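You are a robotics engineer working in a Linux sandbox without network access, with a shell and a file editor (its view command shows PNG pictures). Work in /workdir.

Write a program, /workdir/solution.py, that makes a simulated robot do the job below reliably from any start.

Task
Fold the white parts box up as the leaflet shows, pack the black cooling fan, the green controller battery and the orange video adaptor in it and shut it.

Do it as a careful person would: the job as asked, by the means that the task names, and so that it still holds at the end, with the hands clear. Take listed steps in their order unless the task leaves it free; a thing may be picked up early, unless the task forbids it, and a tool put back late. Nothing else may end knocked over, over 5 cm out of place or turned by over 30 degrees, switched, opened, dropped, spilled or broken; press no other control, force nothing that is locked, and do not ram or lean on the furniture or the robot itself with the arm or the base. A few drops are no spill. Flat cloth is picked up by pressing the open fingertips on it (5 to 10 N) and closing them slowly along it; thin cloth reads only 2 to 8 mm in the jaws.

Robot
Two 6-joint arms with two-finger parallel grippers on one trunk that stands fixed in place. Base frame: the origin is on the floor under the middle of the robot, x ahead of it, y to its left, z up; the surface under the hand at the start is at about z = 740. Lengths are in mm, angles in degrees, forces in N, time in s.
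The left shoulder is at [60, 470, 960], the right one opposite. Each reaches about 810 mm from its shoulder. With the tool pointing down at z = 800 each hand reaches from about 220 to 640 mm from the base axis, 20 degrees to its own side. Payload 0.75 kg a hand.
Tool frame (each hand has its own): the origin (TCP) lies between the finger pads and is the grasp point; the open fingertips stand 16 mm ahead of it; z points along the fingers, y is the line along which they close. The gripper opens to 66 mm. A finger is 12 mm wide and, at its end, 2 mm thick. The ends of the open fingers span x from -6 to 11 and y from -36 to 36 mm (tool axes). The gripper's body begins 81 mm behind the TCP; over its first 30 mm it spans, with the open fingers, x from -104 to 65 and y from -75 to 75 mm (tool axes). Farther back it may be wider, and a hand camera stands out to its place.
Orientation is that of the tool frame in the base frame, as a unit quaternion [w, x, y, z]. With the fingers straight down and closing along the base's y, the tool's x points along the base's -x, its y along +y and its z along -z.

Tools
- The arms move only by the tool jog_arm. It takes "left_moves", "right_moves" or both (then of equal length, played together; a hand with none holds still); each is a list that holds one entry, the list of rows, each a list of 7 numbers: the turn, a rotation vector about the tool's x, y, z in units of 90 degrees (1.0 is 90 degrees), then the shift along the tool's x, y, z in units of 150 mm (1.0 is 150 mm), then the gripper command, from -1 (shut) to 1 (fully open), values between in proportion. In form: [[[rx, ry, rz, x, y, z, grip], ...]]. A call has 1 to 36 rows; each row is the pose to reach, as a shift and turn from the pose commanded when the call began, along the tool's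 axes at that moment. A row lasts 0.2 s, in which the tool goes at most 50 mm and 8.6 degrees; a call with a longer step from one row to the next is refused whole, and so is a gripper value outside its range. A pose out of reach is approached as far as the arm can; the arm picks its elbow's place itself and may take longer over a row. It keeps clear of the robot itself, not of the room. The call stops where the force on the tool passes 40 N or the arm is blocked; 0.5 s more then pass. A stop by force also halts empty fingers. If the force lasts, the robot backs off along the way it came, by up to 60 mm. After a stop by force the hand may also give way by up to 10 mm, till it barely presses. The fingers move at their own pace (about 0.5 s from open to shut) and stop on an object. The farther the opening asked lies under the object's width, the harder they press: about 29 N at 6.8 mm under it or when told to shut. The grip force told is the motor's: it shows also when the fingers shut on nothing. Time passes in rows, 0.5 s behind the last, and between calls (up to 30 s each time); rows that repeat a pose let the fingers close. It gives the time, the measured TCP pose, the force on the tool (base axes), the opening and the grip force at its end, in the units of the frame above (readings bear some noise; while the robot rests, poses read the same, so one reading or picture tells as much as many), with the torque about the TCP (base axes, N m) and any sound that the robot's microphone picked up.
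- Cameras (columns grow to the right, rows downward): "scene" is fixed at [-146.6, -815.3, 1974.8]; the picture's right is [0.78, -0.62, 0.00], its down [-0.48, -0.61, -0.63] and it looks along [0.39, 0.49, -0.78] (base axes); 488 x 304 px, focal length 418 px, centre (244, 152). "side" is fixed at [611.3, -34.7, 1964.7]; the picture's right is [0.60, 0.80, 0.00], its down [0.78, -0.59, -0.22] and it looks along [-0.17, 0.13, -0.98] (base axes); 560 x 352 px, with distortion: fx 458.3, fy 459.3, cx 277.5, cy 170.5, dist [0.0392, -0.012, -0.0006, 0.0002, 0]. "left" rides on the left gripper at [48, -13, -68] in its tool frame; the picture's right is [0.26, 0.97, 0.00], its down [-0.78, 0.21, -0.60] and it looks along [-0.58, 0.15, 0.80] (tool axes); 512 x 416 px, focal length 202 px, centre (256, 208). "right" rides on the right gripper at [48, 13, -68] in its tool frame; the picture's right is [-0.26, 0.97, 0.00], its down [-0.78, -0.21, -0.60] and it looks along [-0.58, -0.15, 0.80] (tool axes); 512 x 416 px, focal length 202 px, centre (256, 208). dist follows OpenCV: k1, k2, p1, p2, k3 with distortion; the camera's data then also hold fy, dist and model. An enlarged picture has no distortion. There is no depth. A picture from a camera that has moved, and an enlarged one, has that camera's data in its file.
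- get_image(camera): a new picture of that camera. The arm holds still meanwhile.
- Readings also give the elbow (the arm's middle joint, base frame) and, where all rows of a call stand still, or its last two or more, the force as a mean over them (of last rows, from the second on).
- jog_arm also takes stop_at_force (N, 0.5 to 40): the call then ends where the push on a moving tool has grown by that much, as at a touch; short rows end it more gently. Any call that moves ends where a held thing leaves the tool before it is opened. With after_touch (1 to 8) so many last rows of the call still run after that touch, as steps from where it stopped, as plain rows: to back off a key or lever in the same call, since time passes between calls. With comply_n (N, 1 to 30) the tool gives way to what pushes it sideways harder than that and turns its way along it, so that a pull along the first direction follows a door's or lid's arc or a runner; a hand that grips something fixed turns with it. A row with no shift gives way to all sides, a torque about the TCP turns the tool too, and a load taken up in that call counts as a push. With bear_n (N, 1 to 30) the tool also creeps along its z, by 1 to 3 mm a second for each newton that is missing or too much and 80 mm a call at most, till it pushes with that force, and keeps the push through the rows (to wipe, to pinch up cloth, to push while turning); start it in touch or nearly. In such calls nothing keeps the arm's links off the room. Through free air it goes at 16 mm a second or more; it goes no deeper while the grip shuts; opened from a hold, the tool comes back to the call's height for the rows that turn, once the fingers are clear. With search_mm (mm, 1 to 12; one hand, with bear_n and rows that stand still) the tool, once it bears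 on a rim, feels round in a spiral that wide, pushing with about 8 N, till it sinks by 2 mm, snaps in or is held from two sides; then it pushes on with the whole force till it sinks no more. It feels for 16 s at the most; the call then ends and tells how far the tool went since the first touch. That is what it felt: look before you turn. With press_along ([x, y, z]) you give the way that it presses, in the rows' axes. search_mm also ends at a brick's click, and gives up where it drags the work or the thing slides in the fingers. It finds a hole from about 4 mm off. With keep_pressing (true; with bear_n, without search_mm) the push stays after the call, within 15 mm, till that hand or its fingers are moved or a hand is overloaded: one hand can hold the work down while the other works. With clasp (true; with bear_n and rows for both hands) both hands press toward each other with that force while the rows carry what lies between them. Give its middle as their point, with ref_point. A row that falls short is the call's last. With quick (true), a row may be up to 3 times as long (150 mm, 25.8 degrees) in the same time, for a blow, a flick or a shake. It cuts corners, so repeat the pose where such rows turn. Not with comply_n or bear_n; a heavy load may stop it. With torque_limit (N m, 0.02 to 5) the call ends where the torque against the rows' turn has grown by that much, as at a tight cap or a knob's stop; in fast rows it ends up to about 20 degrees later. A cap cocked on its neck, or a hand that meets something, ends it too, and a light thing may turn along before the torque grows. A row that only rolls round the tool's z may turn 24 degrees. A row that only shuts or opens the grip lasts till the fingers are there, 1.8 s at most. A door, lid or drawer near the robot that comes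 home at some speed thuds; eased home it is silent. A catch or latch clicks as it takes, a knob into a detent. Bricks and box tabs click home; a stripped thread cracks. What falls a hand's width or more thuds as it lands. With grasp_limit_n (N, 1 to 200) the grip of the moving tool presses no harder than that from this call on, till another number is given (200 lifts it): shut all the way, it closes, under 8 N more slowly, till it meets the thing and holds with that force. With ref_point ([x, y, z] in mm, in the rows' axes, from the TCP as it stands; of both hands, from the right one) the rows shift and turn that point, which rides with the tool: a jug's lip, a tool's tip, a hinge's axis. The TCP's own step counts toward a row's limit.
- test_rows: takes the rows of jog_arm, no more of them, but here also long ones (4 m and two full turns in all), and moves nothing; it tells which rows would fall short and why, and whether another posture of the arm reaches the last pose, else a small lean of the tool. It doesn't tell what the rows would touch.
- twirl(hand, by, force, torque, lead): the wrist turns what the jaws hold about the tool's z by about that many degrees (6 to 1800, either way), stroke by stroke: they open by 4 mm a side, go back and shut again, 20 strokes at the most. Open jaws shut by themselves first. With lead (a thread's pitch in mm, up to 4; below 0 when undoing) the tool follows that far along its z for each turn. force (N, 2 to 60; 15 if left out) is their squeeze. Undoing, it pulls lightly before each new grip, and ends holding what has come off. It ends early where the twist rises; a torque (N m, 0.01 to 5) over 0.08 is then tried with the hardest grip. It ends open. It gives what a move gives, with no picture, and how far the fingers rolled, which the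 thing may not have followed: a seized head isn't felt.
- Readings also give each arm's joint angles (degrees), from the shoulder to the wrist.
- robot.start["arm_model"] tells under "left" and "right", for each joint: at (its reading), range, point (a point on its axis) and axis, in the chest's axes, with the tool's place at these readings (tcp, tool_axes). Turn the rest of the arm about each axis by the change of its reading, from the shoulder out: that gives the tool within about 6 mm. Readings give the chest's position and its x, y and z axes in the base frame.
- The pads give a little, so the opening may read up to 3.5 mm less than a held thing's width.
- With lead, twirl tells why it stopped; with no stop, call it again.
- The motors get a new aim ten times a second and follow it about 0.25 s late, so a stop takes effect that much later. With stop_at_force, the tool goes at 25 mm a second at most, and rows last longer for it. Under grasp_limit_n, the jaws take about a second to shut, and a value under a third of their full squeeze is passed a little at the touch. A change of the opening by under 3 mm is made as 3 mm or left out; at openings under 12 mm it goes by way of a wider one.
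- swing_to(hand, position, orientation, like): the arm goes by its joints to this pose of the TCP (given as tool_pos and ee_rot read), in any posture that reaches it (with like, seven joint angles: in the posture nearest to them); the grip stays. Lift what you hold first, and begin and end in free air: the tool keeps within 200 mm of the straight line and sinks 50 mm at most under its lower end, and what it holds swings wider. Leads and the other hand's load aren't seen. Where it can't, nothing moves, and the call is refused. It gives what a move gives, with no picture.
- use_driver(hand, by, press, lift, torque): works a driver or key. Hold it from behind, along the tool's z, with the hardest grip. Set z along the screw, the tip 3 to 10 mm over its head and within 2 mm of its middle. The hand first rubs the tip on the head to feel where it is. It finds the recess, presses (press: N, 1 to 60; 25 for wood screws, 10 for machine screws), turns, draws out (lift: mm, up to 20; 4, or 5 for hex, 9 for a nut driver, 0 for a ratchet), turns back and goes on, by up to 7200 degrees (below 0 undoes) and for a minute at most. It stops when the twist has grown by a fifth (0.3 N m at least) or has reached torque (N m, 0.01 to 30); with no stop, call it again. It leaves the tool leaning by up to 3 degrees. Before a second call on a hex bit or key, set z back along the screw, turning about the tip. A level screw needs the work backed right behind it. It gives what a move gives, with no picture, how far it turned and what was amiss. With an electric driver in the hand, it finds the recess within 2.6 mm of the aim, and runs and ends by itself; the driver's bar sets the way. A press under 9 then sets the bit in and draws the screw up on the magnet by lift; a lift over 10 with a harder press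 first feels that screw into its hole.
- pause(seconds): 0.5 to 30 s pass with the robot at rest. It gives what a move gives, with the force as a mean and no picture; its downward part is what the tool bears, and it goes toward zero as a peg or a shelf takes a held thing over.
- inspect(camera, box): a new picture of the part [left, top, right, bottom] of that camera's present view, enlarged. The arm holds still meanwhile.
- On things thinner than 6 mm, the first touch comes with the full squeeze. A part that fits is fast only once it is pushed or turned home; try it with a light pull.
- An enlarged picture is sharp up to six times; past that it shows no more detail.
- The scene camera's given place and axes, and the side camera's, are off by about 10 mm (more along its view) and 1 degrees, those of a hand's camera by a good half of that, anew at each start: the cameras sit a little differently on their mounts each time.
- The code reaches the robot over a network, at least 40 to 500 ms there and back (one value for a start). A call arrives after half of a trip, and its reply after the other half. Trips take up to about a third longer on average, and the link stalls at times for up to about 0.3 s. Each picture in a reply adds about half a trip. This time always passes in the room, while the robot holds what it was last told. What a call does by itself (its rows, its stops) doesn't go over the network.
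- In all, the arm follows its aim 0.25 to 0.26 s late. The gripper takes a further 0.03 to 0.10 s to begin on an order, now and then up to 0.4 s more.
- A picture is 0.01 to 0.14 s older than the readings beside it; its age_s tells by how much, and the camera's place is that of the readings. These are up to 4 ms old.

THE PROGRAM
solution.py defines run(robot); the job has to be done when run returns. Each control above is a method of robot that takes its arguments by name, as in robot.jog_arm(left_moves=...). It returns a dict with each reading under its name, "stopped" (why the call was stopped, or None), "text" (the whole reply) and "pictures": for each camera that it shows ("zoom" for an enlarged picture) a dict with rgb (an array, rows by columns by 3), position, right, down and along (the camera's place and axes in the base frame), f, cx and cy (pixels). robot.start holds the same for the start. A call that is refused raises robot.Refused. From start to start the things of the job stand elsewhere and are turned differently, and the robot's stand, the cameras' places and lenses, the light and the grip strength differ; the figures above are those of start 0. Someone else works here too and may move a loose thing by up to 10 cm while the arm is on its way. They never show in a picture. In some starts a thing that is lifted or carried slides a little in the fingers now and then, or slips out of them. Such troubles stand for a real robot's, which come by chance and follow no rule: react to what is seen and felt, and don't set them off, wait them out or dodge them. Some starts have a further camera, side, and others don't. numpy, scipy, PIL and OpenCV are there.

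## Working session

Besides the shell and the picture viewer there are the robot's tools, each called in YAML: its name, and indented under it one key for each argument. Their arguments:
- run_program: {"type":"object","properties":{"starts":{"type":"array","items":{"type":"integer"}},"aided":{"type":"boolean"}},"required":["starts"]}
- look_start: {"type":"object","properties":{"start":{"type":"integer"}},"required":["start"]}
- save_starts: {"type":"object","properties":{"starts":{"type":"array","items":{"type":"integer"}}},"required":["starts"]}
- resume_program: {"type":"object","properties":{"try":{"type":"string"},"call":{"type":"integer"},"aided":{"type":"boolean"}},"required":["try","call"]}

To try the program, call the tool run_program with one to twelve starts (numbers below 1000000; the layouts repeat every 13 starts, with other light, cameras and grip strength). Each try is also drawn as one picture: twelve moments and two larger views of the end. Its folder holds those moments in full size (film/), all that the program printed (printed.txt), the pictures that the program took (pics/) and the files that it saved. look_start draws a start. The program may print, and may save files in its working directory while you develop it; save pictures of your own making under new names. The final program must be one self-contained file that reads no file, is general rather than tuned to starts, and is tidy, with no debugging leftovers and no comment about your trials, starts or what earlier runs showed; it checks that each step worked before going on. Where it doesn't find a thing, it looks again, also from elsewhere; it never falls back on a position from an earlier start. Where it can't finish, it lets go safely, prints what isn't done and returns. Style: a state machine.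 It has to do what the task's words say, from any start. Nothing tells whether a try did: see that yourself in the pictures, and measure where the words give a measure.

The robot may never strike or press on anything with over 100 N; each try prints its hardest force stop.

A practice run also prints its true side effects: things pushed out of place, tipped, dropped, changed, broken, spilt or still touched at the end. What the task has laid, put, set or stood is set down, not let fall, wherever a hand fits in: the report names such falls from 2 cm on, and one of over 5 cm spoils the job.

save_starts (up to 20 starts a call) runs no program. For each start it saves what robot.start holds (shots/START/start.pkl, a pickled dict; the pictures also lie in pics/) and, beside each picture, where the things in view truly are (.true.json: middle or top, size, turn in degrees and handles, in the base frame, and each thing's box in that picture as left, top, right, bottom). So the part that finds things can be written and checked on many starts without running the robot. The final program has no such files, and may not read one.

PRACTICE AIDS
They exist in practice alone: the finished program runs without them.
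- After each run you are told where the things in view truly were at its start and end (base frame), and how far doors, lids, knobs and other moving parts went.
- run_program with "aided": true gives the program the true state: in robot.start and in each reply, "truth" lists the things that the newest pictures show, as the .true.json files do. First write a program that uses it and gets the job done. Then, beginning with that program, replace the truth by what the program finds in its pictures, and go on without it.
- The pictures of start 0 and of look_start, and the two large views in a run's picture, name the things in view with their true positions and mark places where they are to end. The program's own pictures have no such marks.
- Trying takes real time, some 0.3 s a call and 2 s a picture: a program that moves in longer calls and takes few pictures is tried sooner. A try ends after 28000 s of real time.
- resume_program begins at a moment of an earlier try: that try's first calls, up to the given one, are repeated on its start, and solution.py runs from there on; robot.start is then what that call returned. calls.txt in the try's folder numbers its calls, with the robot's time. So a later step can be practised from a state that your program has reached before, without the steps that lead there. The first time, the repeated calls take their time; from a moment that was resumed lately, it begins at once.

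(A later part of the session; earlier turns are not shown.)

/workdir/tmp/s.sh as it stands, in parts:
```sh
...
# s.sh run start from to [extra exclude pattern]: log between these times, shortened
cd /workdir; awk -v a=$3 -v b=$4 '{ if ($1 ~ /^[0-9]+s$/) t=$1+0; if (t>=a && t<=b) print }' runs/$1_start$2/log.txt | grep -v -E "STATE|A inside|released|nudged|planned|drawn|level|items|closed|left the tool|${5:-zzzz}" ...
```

```bash
cd /workdir; for s in 2 7; do echo == $s; awk '/STATE roll_in/{f=1} f' runs/097_start$s/log.txt | grep -v -E "hov|items|level|nudged|drawn|left the tool|closed|planned|squared|taken|carried|down:" | sed -e 's/  */ /g; s/\[ /[/g; s/, 74[012]\]/]/; s/front ear/fe/g' | cut -c1-150 | head -42; done
```

```text
== 2
1025s STATE roll_in #394 cpu 195
1042s #399 --- carry fan right lean 0 skew 0 lift 26 to [330. -250.]: [408, 234] -150 
1055s #405 --- slide left pinch [-93.5 0. 24.9] to [345. 45. 290.]: [408, 234] -150 
1079s see #413 n404 0.78 d[1.5 2.5] -0.8 side-=83-1 inner=66+5 
1079s #413 --- slide left pinch [-89.7 35. 25.7] to [345. 60. 345.]: [338, 50] -70 side-=83 fe-=82 front=50
1094s see #417 n298 0.71 d[2.2 1.5] -0.6 inner=66+5 REJECTED []
1102s see #419 n420 0.84 d[1.2 2.5] -0.8 
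1124s see #425 n290 0.84 d[2.6 -0.1] -0.8 side-=83-1 REJECTED ['side-']
1129s see #427 n387 0.91 d[2.3 0. ] -1.1 side-=83+0 
1129s #427 --- slide left pinch [-89.1 35. 25.8] to [345. 45. 345.]: [337, 59] -15 
1148s see #434 n324 0.85 d[2.3 -0. ] -0.6 side-=83+1 
1148s #434 --- roll: [339, 46] -15 
1175s #443 held: [340, 46] -15 | l e[0.3 -0.8 -1. ] F[-2 -1 13] w0.0 g25.7
1202s #460 pinched: [340, 47] -15 side+=88 fe+=90 fe-=90 front=91 top=56 inner=121 | r e[-2.4 3.3 2.1] F[6 11 -5] w8.8 g12.9 || e[0.9 0. -1.3] F[0 -1 
1210s #465 held: [342, 45] -15 t1 side-=88 top=59 | l e[-0.6 -0.3 -0.7] F[2 -1 14] w0.0 g25.9
1213s #468 pressed 20: [342, 45] -15 t1 top=61 inner=119 | l e[-0.7 0.1 -0.8] F[0 -1 20] w0.0 g25.7
1215s #471 pressed 25: [342, 45] -15 t1 | l e[-0.6 0.2 -0.8] F[2 -4 26] w0.0 g26.6
1218s #474 pressed 29: [342, 45] -15 t1 | l e[-0.7 0.2 -1. ] F[4 -6 27] w0.0 g26.4
1228s #483 held: [343, 44, 744] -14 t2 | l e[0.5 1.6 -0.8] F[3 0 14] w0.0 g26.2
1231s #486 pressed 20: [343, 44, 744] -14 t2 | l e[0.4 1.8 -0.7] F[2 0 20] w0.0 g26.0
1234s #489 pressed 25: [343, 44, 744] -14 t2 | l e[0.1 2.2 -0.7] F[3 0 24] w0.0 g25.9
 !! #491 left hand out of reach: row 1 (row 1: the arm would meet the robot's body; short by 3.0 mm and 0.0 degrees) F[4.2 -1.8 26.3] [-0.8 1.3 -2.5]
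 !! #494 left hand out of reach: row 1 (row 1: the arm would meet the robot's body; short by 18.0 mm and 1.0 degrees) F[2.5 -1.9 28.8] [-0.8 1. -4.1]
1239s MISHAP a pose was out of reach
1239s STATE roll_in #495 cpu 231
1254s see #502 n101 0.20 d[113.5 34. ] 33.0 side+=82-1 side-=83+5 front=50+32 inner=98-28 lid=4-4 REJECTED ['front', 'inner', 'side+', 'side-']
1275s see #504 n110 0.22 d[118.7 47.8] 35.5 side+=82-5 side-=83+10 front=50+33 inner=98-16 lid=4-5 REJECTED ['front', 'inner', 'side+', 'side-']
1297s see #506 n81 0.23 d[108. 30.2] 30.8 side+=82-5 side-=83-19 front=50+28 inner=98-18 REJECTED ['front', 'inner', 'side+', 'side-']
1320s see #508 n121 0.26 d[17.1 -4.9] 85.3 side+=82+5 side-=83+6 front=50+39 inner=98+80 REJECTED ['front', 'inner', 'side+', 'side-']
1340s see #510 n239 0.39 d[-12.5 -4.6] 89.5 side+=82+9 side-=83+6 back ear+=79+5 back ear-=79+5 front=50+37 inner=98+82 REJECTED ['front', 'inner', 's
1340s MISHAP the box does not show as it should
1340s STATE roll_in #510 cpu 328
1362s see #512 n92 0.26 d[-11.6 131. ] 17.9 side+=82+7 side-=83+4 front=50+37 inner=98+80 REJECTED ['front', 'inner', 'side+', 'side-']
1385s see #514 n94 0.26 d[12.3 24. ] 83.9 side+=82+1 side-=83-1 front=50+2 inner=98-33 REJECTED ['front', 'inner', 'side+']
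1408s see #516 n90 0.21 d[152.1 73. ] 51.6 side+=82+7 side-=83-8 front=50-11 inner=98-16 REJECTED ['front', 'inner', 'side+', 'side-']
1431s see #518 n93 0.21 d[142.8 77.7] 45.2 side+=82-3 side-=83-7 front=50+3 inner=98-37 REJECTED ['front', 'inner', 'side+', 'side-']
1452s see #520 n83 0.20 d[131.2 69.3] 40.5 side+=82+4 side-=83+3 front=50+1 inner=98-31 REJECTED ['front', 'inner', 'side+', 'side-']
1452s MISHAP the box does not show as it should
1452s STATE roll_in #520 cpu 422
1474s see #522 n82 0.23 d[4.9 3.5] 74.4 side+=82+2 side-=83-2 front=50-4 inner=98-27 REJECTED ['front', 'inner', 'side+', 'side-']
1500s see #524 n112 0.26 d[110.4 63.2] 36.2 side+=82-4 side-=83+13 front=50+34 inner=98-30 REJECTED ['front', 'inner', 'side+', 'side-']
1522s see #526 n63 0.17 d[31.3 -23.4] 45.6 side+=82-5 side-=83-13 front=50+35 inner=98+3 REJECTED ['front', 'inner', 'side+', 'side-']
== 7
818s STATE roll_in #288 cpu 149
818s #288 --- slide left pinch [92.3 35. 25.2] to [345. 60. -10.]: [354, 314] -8 
847s see #295 n461 0.90 d[1.6 -0.1] 0.2 side+=82-1 
862s #300 --- carry battery right lean 0 skew 0 lift 26 to [330. -250.]: [345, 61] -10 side+=82 fe+=80
876s #306 --- slide left pinch [-92.4 35. 25.2] to [375. 0. -10.]: [345, 61] -10 
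900s see #314 n385 0.86 d[1.3 0.5] 0.2 side-=84-1 
900s #314 --- roll: [367, 4] -10 side-=84 front=50
917s see #319 n384 0.84 d[1.4 1. ] 0.4 
949s #328 held: [367, 5] -10 | l e[1.3 1. -1.6] F[-1 1 16] w0.0 g25.8
990s #353 pinched: [371, 7, 743] -10 t1 side+=88 fe+=90 fe-=90 front=91 top=59 inner=120 | r e[-6. 4.9 -1.4] F[6 11 -7] w8.4 g10.9 || e[3.5 2.5 -1.6] 
1003s #362 held: [379, 1, 746] -10 t3 side-=88 back ear-=78 | l e[0.9 -0.4 0.8] F[-2 5 17] w0.0 g25.8
1006s #364 pressed 20: [379, 1, 746] -10 t3 top=61 | l e[0.9 -0.4 0.7] F[-1 2 20] w0.0 g25.4
1009s #367 pressed 25: [379, 0, 746] -10 t3 inner=118 | l e[0.8 -0.3 0.6] F[1 1 25] w0.0 g26.1
1012s #370 pressed 29: [379, 0, 746] -10 t3 top=67 inner=113 | l e[0.9 0. 0.1] F[1 2 28] w0.0 g26.0
1017s #374 held: [379, 1, 746] -10 t3 | l e[-0.7 -0.1 -1.2] F[3 -4 16] w0.0 g25.6
1019s #376 pressed 20: [379, 1, 747] -10 t3 | l e[-0.7 0.2 -2.1] F[-1 -1 20] w0.0 g26.9
1021s #378 pressed 25: [379, 1, 747] -10 t3 | l e[-0.7 0.3 -2.1] F[0 -1 23] w0.0 g26.4
1024s #381 pressed 29: [379, 1, 747] -10 t4 | l e[-0.8 0.3 -2.1] F[2 -2 27] w0.0 g26.5
1034s #389 held: [387, 3, 748] -15 t4 top=61 inner=119 | l e[1.4 3. -1.8] F[-4 3 13] w0.0 g26.8
1036s #391 pressed 20: [387, 3, 748] -15 t4 | l e[1.6 3.1 -1.8] F[-2 -1 19] w0.0 g26.7
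1039s #394 pressed 25: [387, 3, 748] -15 t4 | l e[1.6 3.1 -1.9] F[-3 1 24] w0.0 g26.8
1042s #397 pressed 29: [387, 3, 748] -15 t4 | l e[1.7 2.9 -1.9] F[1 -3 28] w0.0 g26.7
1052s #405 held: [377, 2, 748] -9 t4 | l e[-1.5 2.1 -1.5] F[2 0 14] w0.0 g26.4
1056s #408 pressed 20: [377, 2, 748] -9 t4 | l e[-1.7 2.4 -1.6] F[5 -4 20] w0.0 g27.1
1058s #410 pressed 25: [377, 2, 748] -9 t5 | l e[-1.7 2.4 -1.7] F[7 -5 23] w0.0 g26.3
1061s #413 pressed 29: [377, 2, 748] -9 t5 | l e[-1.8 2.5 -1.7] F[2 1 28] w0.0 g27.1
 !! #415 stopped in row 13 (left hand): the arm was blocked; F[6.8 -7.1 -4.4] [-3.8 -5.1 0.2]
1069s MISHAP stopped in row 13 (left hand): the arm was blocked; the commanded pose is now the measured one
1069s STATE roll_in #418 cpu 166
1083s see #424 n137 0.27 d[16.6 7.4] 90.2 side+=78+11 side-=83+3 front=52+38 inner=106+71 REJECTED ['front', 'inner', 'side+', 'side-']
1104s see #426 n192 0.36 d[-9.2 -14.1] 90.0 side+=78+2 side-=83-0 front=52+4 inner=106-34 REJECTED ['front', 'inner', 'side+', 'side-']
1129s see #428 n72 0.21 d[113.7 36.4] 34.0 side+=78-4 side-=83-19 front=52-12 inner=106-30 REJECTED ['front', 'inner', 'side+', 'side-']
1154s see #430 n144 0.31 d[110.3 30.8] 32.3 side+=78-12 side-=83+14 front=52+20 inner=106-29 REJECTED ['front', 'inner', 'side+', 'side-']
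1173s see #432 n68 0.20 d[-3.3 13.6] 89.4 side+=78-8 side-=83-1 front=52+7 inner=106-30 REJECTED ['front', 'inner', 'side+', 'side-']
1173s MISHAP the box does not show as it should
1173s STATE roll_in #432 cpu 266
1193s see #434 n150 0.27 d[-9.4 7.2] 90.0 side+=78+13 side-=83+7 front=52+39 inner=106+75 REJECTED ['front', 'inner', 'side+', 'side-']
1215s see #436 n155 0.27 d[16.1 17.5] 90.0 side+=78+7 side-=83+7 front=52+37 inner=106+72 REJECTED ['front', 'inner', 'side+', 'side-']
1244s see #438 n55 0.23 d[92. 53.7] 31.9 side+=78-14 side-=83-12 front=52-6 inner=106-23 REJECTED ['front', 'inner', 'side+', 'side-']
1270s see #441 n60 0.19 d[50.5 -10.8] 85.1 side+=78-19 side-=83-13 front=52+26 inner=106-6 REJECTED ['front', 'inner', 'side+', 'side-']
1287s see #443 n225 0.38 d[18.8 -16.2] 90.1 side+=78+14 side-=83+2 front=52+39 inner=106+72 REJECTED ['front', 'inner', 'side+', 'side-']
1287s MISHAP the box does not show as it should
```

```bash
cd /workdir; grep -l click runs/*/log.txt 2>/dev/null | tr '\n' ' '; echo; for d in $(grep -l click runs/0[89]*/log.txt); do echo "== $d"; grep -m1 -B6 -A3 click $d | grep -v -E "STATE|see" | sed -e 's/  */ /g; s/\[ /[/g; s/, 74[012]\]/]/; s/front ear/fe/g; s/||.*//' | cut -c1-150; done | head -90
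```

```text
runs/044_start1/log.txt runs/072_start1/log.txt runs/083_start0/log.txt runs/093_start9/log.txt runs/095_start9/log.txt runs/096_start9/log.txt runs/097_start1/log.txt 
== runs/083_start0/log.txt
978s #381 --- roll right (-1, -30): [378, 118] 10 side+=79 front=47
986s #384 held: [378, 118] 10 | l e[-0.3 1.5 -0.9] F[4 -4 19] w0.0 g23.2
 !! #389 stopped in row 30 (right hand): the held thing left the tool; the commanded pose is now the measured one F[0.5 -0.7 5.6] [-1.5 -2.7 0. ]
 !! #393 stopped in row 14 (right hand): the held thing left the tool; the commanded pose is now the measured one F[0.5 -0.5 5.4] [-1.1 -4.9 0.9]
1011s #398 pinched: [379, 119] 11 side-=88 fe+=90 fe-=90 front=90 top=72 inner=108 | r e[-3. 2.6 0.7] F[2 2 2] w8.3 g24.4 
 !! #400 heard: click, click F[1.3 -0.8 19.8] [-2.3 -3.1 10.7]
1016s #400 rocked: [378, 119] 11 top=80 inner=101 | r e[-2.8 2.3 -0.9] F[-2 -3 11] w8.8 g28.9 
== runs/093_start9/log.txt
 !! #492 stopped in row 3 (right hand): the held thing left the tool; F[-3.5 2.1 3.9] [-4.4 -4. 0.8]
1258s #496 rolling: [392, -16] -15 top=70 inner=104 | r e[-0.9 2.3 -1.8] F[7 5 0] w12.6 g3.1 
1259s #497 rolling: [392, -16] -15 inner=111 | r e[-1. 3. -0.7] F[5 5 -2] w9.2 g4.3 
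1261s #498 pinched: [391, -16] -15 | r e[-1.2 3.2 0.1] F[6 8 -6] w9.2 g4.0 
1274s #508 held: [392, -20, 743] -15 t1 side-=88 | l e[-2.5 8.7 -12.8] F[1 -3 13] w0.0 g26.1
1280s #514 held: [393, -20, 744] -14 t1 side+=89 top=78 inner=102 | l e[-0.4 -1.8 0.4] F[-2 6 16] w0.0 g26.1
 !! #515 heard: click, click F[3.6 -5. 19.2] [4.7 4.8 -4. ]
1282s #516 pressed 20: [393, -20, 744] -14 t1 top=81 inner=100 | l e[-0.3 -1.7 0. ] F[4 -5 19] w0.0 g26.0
1289s #520 held: [393, -21, 743] -15 t1 | l e[0.8 -0.7 -0.3] F[-1 1 13] w0.0 g25.8
== runs/095_start9/log.txt
 !! #467 stopped in row 2 (right hand): the held thing left the tool; F[-4.9 1.9 3.2] [5.3 5.7 3.5]
 !! #472 stopped in row 3 (right hand): the held thing left the tool; F[-3.8 3.8 3.7] [-3.9 -4.6 -0.5]
1144s #478 pinched: [388, -14, 743] -14 t1 side+=88 fe+=90 fe-=90 front=90 top=68 inner=112 | r e[-3.1 4.5 -0.2] F[4 7 -7] w8.9 g8.4 
 !! #480 left hand out of reach: row 14 (row 14: the arm would meet the other arm; short by 4.0 mm and 0.0 degrees) F[-4.7 10.1 1.3] [6.6 6.5 -4.6]
1157s #487 held: [393, -20, 745] -14 t2 side-=88 | l e[0.6 -2.6 1.2] F[2 -2 14] w0.0 g26.1
1159s #489 pressed 20: [393, -20, 745] -14 t2 top=73 inner=107 | l e[0.4 -2.3 0.7] F[3 -5 18] w0.0 g25.8
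 !! #491 heard: click, click F[3.6 -7.3 24.7] [1.7 2.7 -5. ]
1161s #492 pressed 25: [393, -20, 745] -14 t2 top=80 inner=101 | l e[0.2 -1.4 -0.3] F[3 -6 25] w0.0 g25.5
 !! #494 left hand out of reach: row 1 (row 1: the arm would meet the other arm; short by 8.0 mm and 0.0 degrees) F[0.8 -1.4 -6.2] [1.6 3.1 -2.4]
1168s #498 held: [392, -19, 745] -14 t2 | l e[-0.9 -1.3 -0.3] F[-8 4 15] w0.0 g25.9
== runs/096_start9/log.txt
 !! #522 stopped in row 2 (right hand): the held thing left the tool; F[-4.5 2.7 3.2] [6.9 6.8 2.1]
 !! #527 stopped in row 2 (right hand): the held thing left the tool; F[-3.3 2.9 3.1] [5.5 5.9 2.2]
1242s #532 pinched: [410, -16, 743] -15 t1 side+=88 fe+=90 fe-=90 front=90 top=64 inner=116 | r e[-3.8 5. -0.1] F[3 6 -3] w8.9 g8.6 
1254s #541 held: [415, -19, 744] -16 t2 side-=88 inner=114 | l e[0.4 -2.1 3.3] F[0 0 14] w0.0 g25.9
1256s #543 pressed 20: [415, -19, 745] -16 t2 top=71 inner=110 | l e[0.4 -1.8 2.7] F[2 0 18] w0.0 g26.3
1259s #546 pressed 25: [415, -19, 745] -16 t2 top=78 inner=102 | l e[-0. -1.3 1.7] F[7 -9 23] w0.0 g25.7
 !! #547 heard: click, click F[-0.4 0.1 -5.2] [3.8 4.7 -2.9]
1267s #550 held: [416, -20, 745] -16 t2 | l e[1.6 -1.7 -0.1] F[2 0 15] w0.0 g25.8
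== runs/097_start1/log.txt
 !! #424 stopped in row 2 (right hand): the held thing left the tool; F[4.3 -2. -1. ] [-7.6 -8.6 0.1]
 !! #429 stopped in row 2 (right hand): the held thing left the tool; F[3.8 -1.7 -1.3] [-0.9 -0.9 0.2]
1155s #435 pinched: [373, 8] -10 side+=88 fe-=90 front=90 top=69 inner=111 | r e[-6. 5.9 -1.6] F[4 10 -6] w8.6 g10.5 
1168s #444 held: [380, 1, 744] -10 t2 side-=88 | l e[1.3 -0.9 -0. ] F[0 1 15] w0.0 g22.3
1171s #447 pressed 20: [380, 1, 744] -10 t2 top=75 inner=106 | l e[1.3 -0.4 -0.8] F[4 -4 19] w0.0 g21.8
1173s #449 pressed 25: [380, 1, 744] -10 t2 top=79 inner=102 | l e[1.2 -0.2 -1.3] F[4 -6 22] w0.0 g22.5
 !! #450 heard: click, click F[2.4 -1.9 20.9] [5.6 6.7 -4.2]
1176s #452 pressed 29: [380, 1, 744] -10 t2 | l e[1.3 -0.1 -1.5] F[0 0 27] w0.0 g22.3
1185s #456 held: [379, 1, 744] -10 t2 | l e[0.3 0.3 -1.7] F[-2 0 14] w0.0 g22.2
```

```bash
cd /workdir; sed -n 1,262p src/c_vision.py
```

```text
# ---------------------------------------------------------------- vision

class View:
    """A picture, with the place and the axes (right, down, along) of its camera."""

    def __init__(self, picture, place=None, axes=None):
        self.rgb, self.focal = picture['rgb'], picture['f']
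        self.centre = vec(picture['cx'], picture['cy']) - 0.5
        told = np.column_stack([picture['right'], picture['down'], picture['along']])
        self.place = np.array(picture['position'], float) if place is None else place
        self.axes = orthonormal(told) if axes is None else axes
        grey = cv2.GaussianBlur(self.rgb.astype(np.float32).mean(2), (0, 0), 0.7)
        self.grey = grey / np.percentile(grey, 88)
        dark = cv2.morphologyEx(np.uint8(self.grey < 0.38), cv2.MORPH_OPEN, np.ones((7, 7), np.uint8))
        patches = cv2.connectedComponents(dark)[1]
        bulky = np.isin(patches, patches[cv2.erode(dark, np.ones((19, 19), np.uint8), borderValue=0) > 0])
        self.usable = cv2.erode(np.uint8(~bulky), np.ones((7, 7), np.uint8), borderValue=0)
        self.slope = np.dstack([cv2.Sobel(self.grey, cv2.CV_32F, *d, scale=1 / 8) for d in ((1, 0), (0, 1))])
        self.slope *= self.usable[..., None] / (np.linalg.norm(self.slope, axis=2, keepdims=True) + 0.03)

    def project(self, points):
        seen = (points - self.place) @ self.axes
        return seen[..., :2] / np.maximum(seen[..., 2:], 1.0) * self.focal + self.centre

    def ray_to(self, pixels, height):
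        """Where the rays through these pixels reach that height."""
        rays = np.concatenate([(pixels - self.centre) / self.focal, np.ones_like(pixels[..., :1])], -1) @ self.axes.T
        return self.place + rays * (height - self.place[2]) / np.minimum(rays[..., 2:], -1e-3)

    def sample(self, image, pixels, order=1):
        return map_coordinates(image, [pixels[..., 1], pixels[..., 0]], order=order)

    def normals(self, points, tangents, darker):
        """The edges' pixels, and their normals in the picture, toward the darker side."""
        pixels = self.project(points)
        normals = unit(self.project(points + tangents * 0.3) - pixels + 1e-9)[:, ::-1] * (1, -1)
        side = ((self.project(points + darker * 0.3) - pixels) * normals).sum(1)
        return pixels, normals * np.where(side < 0, -1, 1)[:, None]

    def steps(self, pixels, normals, certain, reach, masked=True, least=0.02):
        """How far along its normal the picture's edge lies from each pixel (nan if there is none)."""
        offsets = np.arange(-reach - 0.75, reach + 0.76, 0.25)
        line = pixels[:, None] + normals[:, None] * offsets[:, None]
        grey = self.sample(self.grey, line)
        drop = grey[:, :-4] - grey[:, 4:]
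        drop = np.where(certain[:, None], drop, np.abs(drop))
        if masked:
            drop *= self.sample(self.usable, line[:, 2:-2], 0)
        before, here, after = drop[:, :-2], drop[:, 1:-1], drop[:, 2:]
        peaks = (here >= before) & (here > after) & (here > least)
        score = peaks * np.minimum(here, 4 * least) * np.exp(-(offsets[3:-3] / reach) ** 2)
        best = score.argmax(1)
        return np.where(score.max(1) > 0, offsets[3:-3][best], np.nan)

    def leverage(self, points, normals):
        """By how many pixels along its normal each point moves for a millimetre in the room."""
        seen = (points - self.place) @ self.axes
        depth = np.maximum(seen[:, 2:], 1.0)
        return np.c_[normals, -(normals * seen[:, :2] / depth).sum(1)] * self.focal / depth @ self.axes.T

    def move(self, shift, turn):
        self.place, self.axes = self.place + shift, from_rotvec(turn) @ self.axes


def twist_columns(points, leverage, pivot):
    """Pixels moved for a shift (mm) and for a turn about the pivot (degrees)."""
    return np.c_[leverage, np.radians(np.cross(points - pivot, leverage))]


def robust_step(J, offsets, reach, prior, moved):
    """One Gauss-Newton step that ignores stray edges and keeps the total near zero by the prior's information."""
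    found = ~np.isnan(offsets)
    J, offsets, step = J[found], offsets[found], np.zeros(len(moved))
    noise = max(0.7, reach / 3)
    for _ in range(4):
        weight = 1 / (noise ** 2 + (offsets - J @ step) ** 2) ** 2 * noise ** 2
        information = J.T @ (J * weight[:, None])
        step = np.linalg.solve(information + prior, J.T @ (weight * offsets) - prior @ moved)
    return step, information


class EdgeMap:
    """The edges of a view, blurred to about that many millimetres, for scoring guesses. Edges at the known points
    count for nothing, and a guess loses the toll wherever it expects an edge."""

    def __init__(self, view, box, blur, known=(), toll=0.0):
        self.view, free = view, view.usable.copy()
        scale = view.focal / np.linalg.norm(box.middle - view.place)
        for pixel in np.clip(view.project(np.reshape(known, (-1, 3))), -99, 9999).round().astype(int).tolist():
            cv2.circle(free, pixel, 3, 0, -1)
        x, y = np.moveaxis(view.slope, 2, 0)
        layers = np.dstack([x, y, x * x - y * y, 2 * x * y, np.full_like(x, -toll)]) * free[..., None]
        self.layers = np.pad(cv2.GaussianBlur(layers, (0, 0), max(0.8, 0.6 * blur * scale)), ((1, 1), (1, 1), (0, 0)))

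    def score(self, box, names, shifts=np.zeros((1, 3)), every=1):
        """How well these panels of the box fit the picture, for each of the shifts."""
        view = self.view
        points, tangents, darker, certain, _ = (column[::every] for column in box.edges(view.place, names))
        (x, y), pixels = view.normals(points, tangents, darker)[1].T, view.project(points + shifts[:, None])
        length = np.minimum(np.linalg.norm(view.project(points + tangents) - view.project(points), axis=1), 1)
        pattern = [-x * certain, -y * certain, (x * x - y * y) * ~certain, 2 * x * y * ~certain, np.ones_like(x)]
        column, row = np.moveaxis(np.clip(pixels + 1.5, 0, vec(*self.layers.shape[1::-1]) - 1).astype(int), 2, 0)
        return np.einsum('spk,kp->s', self.layers[row, column], pattern * length)


def search_box(view, box, shift, turn, step, count=1, names=PANELS):
    """The best places for the box within that shift and turn of where it is thought to be."""
    edges, steps, turns = EdgeMap(view, box, step), np.arange(-(shift // step), shift // step + 1) * step, step / 3
    shifts, found = np.stack(np.meshgrid(steps, steps, [0.0]), -1).reshape(-1, 3), []
    for yaw in box.yaw + np.arange(-(turn // turns), turn // turns + 1) * turns:
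        score = edges.score(box.placed(*box.middle[:2], yaw), names, shifts, 1 + int(step // 4))
        found.append((score.max(), *(box.middle + shifts[score.argmax()])[:2], yaw))
    return [box.placed(*place) for _, *place in sorted(found, reverse=True)[:count]]


def search_angle(view, box, name, doubts):
    """Sets a crease to the angle within its limits which fits the picture best. The front wall carries the inner one,
    so these two are sought together; so are the inner wall's two creases."""
    (R, t), (points, _, cut) = box.frames()[name], SAMPLES[name]
    others = box.edges(view.place, [other for other in PANELS if other not in CARRIED[name]])[0]
    edges = EdgeMap(view, box, 1.5, np.r_[others, points[~cut] @ R.T + t], 0.15)
    choices = {name: np.arange(doubts[name][0], doubts[name][1] + 1, 2.0)}
    if name == 'front' and 'inner' in doubts:
        choices = {'front': choices['front'][::2], 'inner': np.arange(doubts['inner'][0], doubts['inner'][1] + 1, 4.0)}
    elif name == 'inner' and doubts['inner'][1] > 80 and box.angle['front'] < 10:
        choices = {'top': (5.0, 22.0, 39.0, 56.0, 73.0), 'inner': choices['inner'][::2]}

    def score(angles):
        for crease, angle in zip(choices, angles):
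            box.fold(crease, angle)
        return edges.score(box, CARRIED[name])[0]

    score(max(itertools.product(*choices.values()), key=score))


def loose_panels(doubts):
    return [name for name in CREASES if any(name in CARRIED['top' if other == 'inner' else other] for other in doubts)]


def facing(view, box, points, owners, doubts):
    """For the points on panels that are in doubt, how squarely these face the camera; 1 for the others. Seen edge on,
    a panel looks much like its crease."""
    squareness, frames = np.ones(len(points)), box.frames()
    for name in loose_panels(doubts):
        squareness[owners == name] = np.abs(unit(view.place - points[owners == name]) @ frames[name][0][:, 2])
    return squareness


def box_prior(box, doubts, shift):
    """The information held beforehand on the box's shift, its turn and its creases."""
    loose = [*doubts, *['top'] * ('inner' in doubts)]
    creases = [8.0 if name in loose else 3.0 if max(map(box.angle.get, ancestry(name))) > 8 else 1.0 for name in CREASES]
    return np.diag(1 / np.r_[shift, shift, 0.8, 0.2, 0.2, shift / 3, creases] ** 2)


def box_columns(box, points, leverage, owners):
    """Pixels moved for a shift of the box, for a turn, and for folding at each crease."""
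    return np.c_[twist_columns(points, leverage, box.middle), (box.turning(points, owners) * leverage).sum(2).T]


class Fit:
    """A box, moved and folded till it fits the picture, and how well it does."""

    def __init__(self, view, box, doubts):
        view, prior = copy.copy(view), box_prior(box, doubts, 4.0)
        moved = np.zeros(len(prior))
        for reach in (5, 4, 3, 2, 2):
            points, leverage, offsets, owners = measure_edges(view, box, reach)
            step = robust_step(box_columns(box, points, leverage, owners), offsets, reach, prior, moved)[0]
            moved += step
            box.middle[:2], box.yaw = box.middle[:2] + step[:2], box.yaw + step[5]
            for name, change in zip(CREASES, step[6:]):
                box.angle[name] += change
            tilt = -vec(*step[3:5], 0)
            view.move(np.cross(np.radians(tilt), view.place - box.middle) - Z * step[2], tilt)
        telling = facing(view, box, points, owners, doubts) > 0.2
        self.box, self.fitting, self.owners = box, np.abs(offsets[telling]) < 1.0, owners[telling]
        self.count = self.fitting.sum()
        self.share, self.score = self.count / max(telling.sum(), 1), 3 * self.count - telling.sum()

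    def shows(self, name):
        """Whether the picture bears out the angle of that crease."""
        fitting = self.fitting[np.isin(self.owners, CARRIED[name])]
        return fitting.sum() >= max(20, 0.62 * len(fitting))


def best_fit(fits):
    return max(fits, key=lambda fit: fit.score)


def fit_box(view, box, doubts, shift, turn):
    """The box as the view shows it, within that shift and turn of where it is thought to be. doubts: the range of
    angles for each crease that has been worked on."""
    steady, fits = [name for name in PANELS if name not in loose_panels(doubts)], []
    for names in [PANELS] + [steady] * bool(doubts):
        for guess in search_box(view, box, shift, turn, 4 if shift < 50 else 8, 2 if shift < 50 else 4, names):
            guess = search_box(view, guess, min(shift, 5), min(turn, 1.5), 1.5, 1, names)[0]
            if doubts and names is PANELS:
                fits.append(Fit(view, guess.placed(*guess.place), doubts))
            for name in [*doubts, *(name for name in doubts if len(doubts) > 1 and name != 'front')]:
                search_angle(view, guess, name, doubts)
            fits.append(Fit(view, guess, doubts))
    return best_fit(fits)


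def recognise_box(view, box, doubts):
    """Fits the box to the view: farther off if it does not fit nearby, and with other angles where a panel does not."""
    fit = fit_box(view, box, doubts, 28, 9)
    if fit.share < 0.75 or fit.count < 150:
        fit = best_fit([fit, fit_box(view, box, doubts, 130, 33)])
    for name in CREASES * 2:
        worked = name != 'top' and box.folded(name) > 8 and not fit.shows(name)
        if (worked or name in doubts) and not fit.box.covered(name) and fit.share > 0.35:
            trial = fit.box.placed(*fit.box.place)
            limits = (-6, max(100, box.folded(name) + 25))
            search_angle(view, trial, name, {name: limits})
            if abs(trial.folded(name) - fit.box.folded(name)) > 3:
                trial = Fit(view, trial, [name, *doubts])
                if trial.shows(name) and trial.score > fit.score + 20 and (name in doubts or trial.share > fit.share + 0.04):
                    fit = trial
    if doubts.get('front', (0, 0))[1] > 85:
        fit = best_fit([fit, fit_box(view, fit.box.rolled(), {}, 28, 9)])
    return fit


def vagueness(view, box, doubts):
    """How uncertain the box's place and the doubtful creases would stay after a picture from there."""
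    points, tangents, darker, certain, owners = box.edges(view.place)
    pixels, normals = view.normals(points, tangents, darker)
    weight = view.sample(view.usable, pixels, 0) * np.where(certain, 0.3, 0.12)
    weight *= np.minimum(2.5 * facing(view, box, points, owners, doubts), 1)
    J = box_columns(box, points, view.leverage(points, normals), owners) * weight[:, None]
    spread = np.sqrt(np.diag(np.linalg.inv(J.T @ J + box_prior(box, doubts, 15.0))))
    return spread[[0, 1, 5, 5]].sum() + sum(spread[6 + CREASES.index(name)] for name in doubts) / 2


def measure_edges(view, box, reach):
    """The box's edges in the picture: points, leverage, distance to the true edge, and panels."""
    points, tangents, darker, certain, names = box.edges(view.place)
    pixels, normals = view.normals(points, tangents, darker)
    use = view.sample(view.usable, pixels, 0) > 0
    offsets = view.steps(pixels[use], normals[use], certain[use], reach)
    return points[use], view.leverage(points[use], normals[use]), offsets, names[use]


def fit_camera(view, box, reaches):
    """Moves the view's camera till the box fits its picture. Gives the number of edge points that fit,
    their share, and the information that they hold."""
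    prior, moved = np.diag(1 / vec(40, 40, 40, 8, 8, 8) ** 2), np.zeros(6)
    for reach in reaches:
        points, leverage, offsets, _ = measure_edges(view, box, reach)
        step, information = robust_step(-twist_columns(points, leverage, view.place), offsets, reach, prior, moved)
        view.move(step[:3], step[3:])
        moved += step
    fitting = np.sum(np.abs(offsets) < 0.8)
    return fitting, fitting / max(len(offsets), 1), information


def finger_outline(opening):
    """The outline of the fingertips as the hand's camera sees it, in the tool's axes."""
    rows = []
```

```bash
cd /workdir; cat tmp/t14.py; cat tmp/t21.py; cat tmp/v.py
```

```text
exec(open('/workdir/tmp/v.py').read())
import os
exec(os.environ.get('X',''))
def one(f):
    d=pickle.load(open(f,'rb'))
    if 'guess' not in d or not d['search'][0]: return None
    v,t=load(f); g=Box(*d['guess'][0]); g.angle=dict(d['guess'][1]); doubts=d['doubts']
    F=recognise_box(v,g,doubts); b=F.box
    dd=t.local(b.middle)[:2]; dy=wrap(b.yaw-t.yaw); da={n:b.folded(n)-t.folded(n) for n in CREASES if n!='top' and not t.covered(n) and not ('ear' in n and t.angle[n]<0)}
    off=np.linalg.norm(dd)>5 or abs(dy)>2.5 or max(map(abs,da.values()))>7
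    ns=[n for n in doubts if not F.shows(n)]
    m=f"{f[14:-4]} {'OFF' if off else 'ok'} {F.count} {F.share:.2f} {dd.round()} {round(dy)} { {n:(round(t.folded(n)),round(x)) for n,x in da.items() if abs(x)>7} } {ns}" if off or F.share<0.7 or ns else None
    return off,F.share,not ns,m
if __name__=='__main__':
    from multiprocessing import Pool
    t0=time.time(); fs=[f for p in sys.argv[1:] for f in sorted(glob.glob(f'/workdir/runs/{p}/v*.pkl'))]
    with Pool(2) as p: R=[r for r in p.map(one,fs,4) if r]
    for r in R:
        if r[3] and (r[0] or os.environ.get('V')): print(r[3])
    ok=[r for r in R if not r[0]]
    print(len(R),'off',len(R)-len(ok),time.time()-t0,np.percentile([r[1] for r in ok],[0,5,25,50]),np.mean([r[2] for r in ok]))
exec(open('/workdir/tmp/v.py').read())
ims=[]
for f,name in (('094_start4/v0086','side-'),('094_start10/v0107','side-'),('096_start9/v0602','wing-')):
    f=f'/workdir/runs/{f}.pkl'; d=pickle.load(open(f,'rb')); v,b=load(f); g=Box(*d['guess'][0]); g.angle=dict(d['guess'][1])
    for F in (Fit(v,b,d['doubts']),recognise_box(v,g,d['doubts'])):
        im=draw(v,F.box,2); R,t=F.box.frames()[name]; c=(v.project(R@(*PANELS[name][1],0)+t)*2).astype(int); im=np.pad(im,((230,230),(230,230),(0,0)))
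        ims.append(im[c[1]:c[1]+460,c[0]:c[0]+460]); m=F.fitting[np.isin(F.owners,CARRIED[name])]; print(m.sum(),len(m),F.box.angle[name],F.count,F.score,d['doubts'])
sheet(ims[::2]+ims[1::2],3)
import sys,pickle,time,json,glob
for f in('a_geom','b_box','c_vision'): exec(open(f'/workdir/src/{f}.py').read())
np.set_printoptions(precision=2,suppress=True,linewidth=200)
TRUE={'floor':'','side+':' right side','side-':' left side','front ear+':' right front ear','front ear-':' left front ear','back ear+':' right back ear','back ear-':' left back ear','front':' front wall','top':' wall top','inner':' inner wall','back':' back wall','lid':' lid','wing+':' right lid wing','wing-':' left lid wing','flap':' lid flap'}
def draw(view,box,k=2):
    im=cv2.resize(view.rgb,None,fx=k,fy=k); P,T,D,c,n=box.edges(view.place)
    for q,cc in zip((view.project(P)+.5)*k,c):
        if abs(q).max()<5000: cv2.circle(im,(int(q[0]),int(q[1])),1,(255,0,0) if cc else (0,0,255),-1)
    return im
def load(f):
    d=pickle.load(open(f,'rb')); b=Box(*d['box']); b.angle=dict(d['angle']); return View(d),b
def sheet(ims,cols,out='/workdir/tmp/m.png'):
    while len(ims)%cols: ims.append(ims[0]*0)
    cv2.imwrite(out,np.vstack([np.hstack(ims[i:i+cols]) for i in range(0,len(ims),cols)])[...,::-1])
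```

```bash
cd /workdir; cat runs/097_start*/log.txt | grep -v -E "see|STATE|items|!!" | awk '/--- /{if(k)print s; k=0; s=$4" "$NF; if($4~/side|wing/)k=1; next} /A inside/{s=s" A"$4; next} /planned 1[0-9][0-9] /{s=s" goal"$3" w"$7; f=1; next} /folded|cranked/{m=$0; sub(/\|.*/,"",m); sub(/^[^\]]*\] *-?[0-9]+ /,"",m); r=$0; sub(/.*\| /,"",r); gsub(/  */," ",r); s=s" "$3" "m" "r; next} /released/{m=$0; sub(/\|.*/,"",m); sub(/^[^\]]*\] *-?[0-9]+ /,"",m); s=s" -> "m}' | sed 's/front ear/fe/g; s/back ear/be/g; s/  */ /g' | grep folded | cut -c1-170
```

```text
side- 11 A48.2 goal155 w20.7 folded: side-=139 fe-=-10 be-=-10 l e[-2.3 0.3 -0.6] F[-14 4 16] w20.5 g3.1 A34.3 -> side-=81 
side- 13 A47.6 goal158 w18.9 folded: side-=140 fe-=-12 be-=-12 l e[-3. 0. -0.6] F[-13 2 15] w18.5 g4.3 A31.7 -> side-=82 
side+ side+=79 A44.5 goal155 w20.7 folded: side+=142 fe+=-16 be+=-16 l e[-0.3 1.7 -0.3] F[10 -2 22] w20.0 g5.3 A29.8 -> side+=84 fe+=-5 be+=-5 
wing- -12 A44.4 goal148 w25.0 folded: wing-=145 l e[-0.2 0.4 -0.2] F[-14 7 6] w23.9 g1.4 A42.5 -> wing-=83 
wing+ 8 A25.5 goal105 w29.3 folded: wing+=105 l e[-1. 0.6 0.4] F[ 9 -2 20] w28.3 g0.0 A25.3 -> wing+=58 
wing+ 8 A44.4 goal148 w25.0 folded: wing+=155 l e[-1.6 0.4 -1.5] F[10 -3 19] w20.7 g0.3 A43.6 -> wing+=70 wing-=80 
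wing+ 9 A44.8 goal151 w23.2 folded: wing+=89 wing-=76 l e[-3.4 -0.3 -2.2] F[ 8 0 21] w18.2 g0.0 A46.4 -> wing+=70 
wing+ 9 A45.7 goal154 w21.3 folded: wing+=156 l e[-1.5 0.2 -1.4] F[ 8 0 20] w17.6 g0.1 A39.0 -> wing+=91 
wing- 6 A46.9 goal151 w23.2 folded: wing+=89 wing-=154 l e[-1.2 0.6 -1.3] F[-10 2 15] w20.0 g0.0 A44.5 -> wing-=90 
side- 14 A46.8 goal155 w20.7 folded: side-=139 fe-=-9 be-=-9 l e[-3.9 -0.6 -0.7] F[-16 4 15] w18.7 g4.2 A30.7 -> side-=81 
side- 17 A74.7 goal158 w18.9 folded: l e[28.5 15.5 11.9] F[-12 4 4] w17.8 g0.0 A106.5 -> 
side+ 176 A29.3 goal105 w29.9 folded: side+=104 l e[-0.5 0.7 -0.3] F[-10 2 19] w27.8 g0.0 A26.1 -> side+=57 
side+ 176 A44.2 goal155 w19.9 folded: side+=117 l e[-0.9 1.3 -0.2] F[-16 5 6] w18.8 g1.1 A15.7 -> side+=69 
side+ -166 A47.4 goal158 w18.9 folded: side+=135 l e[-1.2 1.9 -1.4] F[-14 1 14] w15.6 g1.6 A24.0 -> side+=78 
side+ -169 A48.1 goal161 w16.7 folded: side+=140 fe+=-9 be+=-9 l e[-1.4 0.1 0.6] F[-4 -1 10] w16.2 g3.9 A28.9 -> side+=82 
side- -164 A45.4 goal155 w20.7 folded: side-=142 fe-=-15 be-=-15 l e[-0.8 2.6 -1.3] F[ 9 0 20] w19.4 g4.9 A30.4 -> side-=83 fe-=-4 be-=-4 
side+ -13 A46.0 goal155 w20.7 folded: side+=128 l e[0. 0. 0.] F[1 0 0] w31.9 g1.1 A41.0 -> side+=79 
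side+ 0 A46.2 goal158 w18.9 folded: side+=140 fe+=-10 be+=-10 l e[-1.9 1. -0.6] F[ 7 1 17] w18.3 g4.8 A30.0 -> side+=82 fe+=-3 be+=-3 
side- 0 A24.8 goal105 w29.9 folded: side-=103 l e[-0.7 1.3 -0.2] F[-11 4 20] w28.8 g0.1 A23.0 -> side-=57 
side- 0 A41.7 goal155 w19.7 folded: side-=137 fe-=-5 be-=-5 l e[-1.7 1.3 -0.2] F[-14 6 9] w19.1 g2.9 A28.0 -> side-=78 
side- 0 A46.0 goal158 w18.9 folded: side-=138 l e[-2.7 1. 0.7] F[-4 0 11] w17.4 g5.3 A28.4 -> side-=82 
side+ 157 A45.3 goal155 w20.7 folded: side+=138 fe+=-6 be+=-6 l e[-2.1 1. -0.5] F[-10 6 9] w20.2 g3.6 A31.6 -> side+=80 
side+ 156 A46.1 goal158 w18.9 folded: side+=134 l e[-0.9 0.7 -0.2] F[-9 5 7] w18.4 g2.1 A26.5 -> side+=80 
side- 175 A45.1 goal155 w20.7 folded: side-=138 l e[-0.9 2.6 -0.4] F[ 6 -2 18] w19.7 g3.7 A31.0 -> side-=82 be-=-2 
side+ 5 A44.2 goal155 w20.7 folded: side+=87 l e[0. 0. 0.] F[ 0 0 -1] w27.4 g0.3 A3.0 -> side+=79 
side+ 11 A42.8 goal158 w18.9 folded: side+=144 fe+=-16 be+=-16 l e[-0.7 1.5 -0.2] F[ 8 0 19] w16.2 g8.1 A26.4 -> side+=85 fe+=-9 be+=-9 
side- 10 A48.4 goal155 w20.7 folded: side-=108 l e[0. 0. 0.] F[-2 0 0] w36.6 g2.0 A38.5 -> side-=70 
side- 13 A47.7 goal158 w18.9 folded: side-=144 fe-=-15 be-=-16 l e[-3.7 -1.4 -0.2] F[-16 1 17] w17.4 g6.8 A33.3 -> side-=84 fe-=-3 be-=-3 
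side- -20 A29.5 goal105 w29.9 folded: side-=105 l e[-0.7 0.1 0.1] F[-12 6 18] w29.4 g0.0 A27.9 -> side-=58 
side- -20 A44.4 goal155 w20.0 folded: side-=120 l e[-1.4 0.3 -0.1] F[-12 8 5] w18.3 g1.1 A17.0 -> side-=69 
side- 1 A46.1 goal158 w18.9 folded: side-=142 fe-=-13 be-=-13 l e[-3. 1. -0.2] F[-9 3 15] w17.1 g6.2 A30.7 -> side-=83 
side+ 1 A43.9 goal155 w20.7 folded: l e[0. 0. 0.] F[ 2 -1 -1] w50.7 g0.2 A43.2 -> 
side+ 1 A44.4 goal158 w18.9 folded: side+=139 l e[-2. 2.5 -0.7] F[ 9 -1 19] w17.4 g1.5 A25.9 -> side+=81 
side- 169 A45.3 goal155 w20.7 folded: side-=139 l e[-1. 1.4 -0.5] F[ 6 0 16] w20.0 g5.1 A31.3 -> side-=82 fe-=-2 be-=-2 
side+ 169 A39.7 goal155 w18.3 folded: side+=137 fe+=-6 be+=-6 l e[-2.3 1.4 -0.5] F[-14 6 11] w17.4 g2.9 A26.2 -> side+=78 
side+ 168 A45.5 goal158 w18.9 folded: side+=132 l e[-0.3 1.2 0. ] F[-14 7 6] w17.8 g1.6 A25.5 -> side+=79 
```

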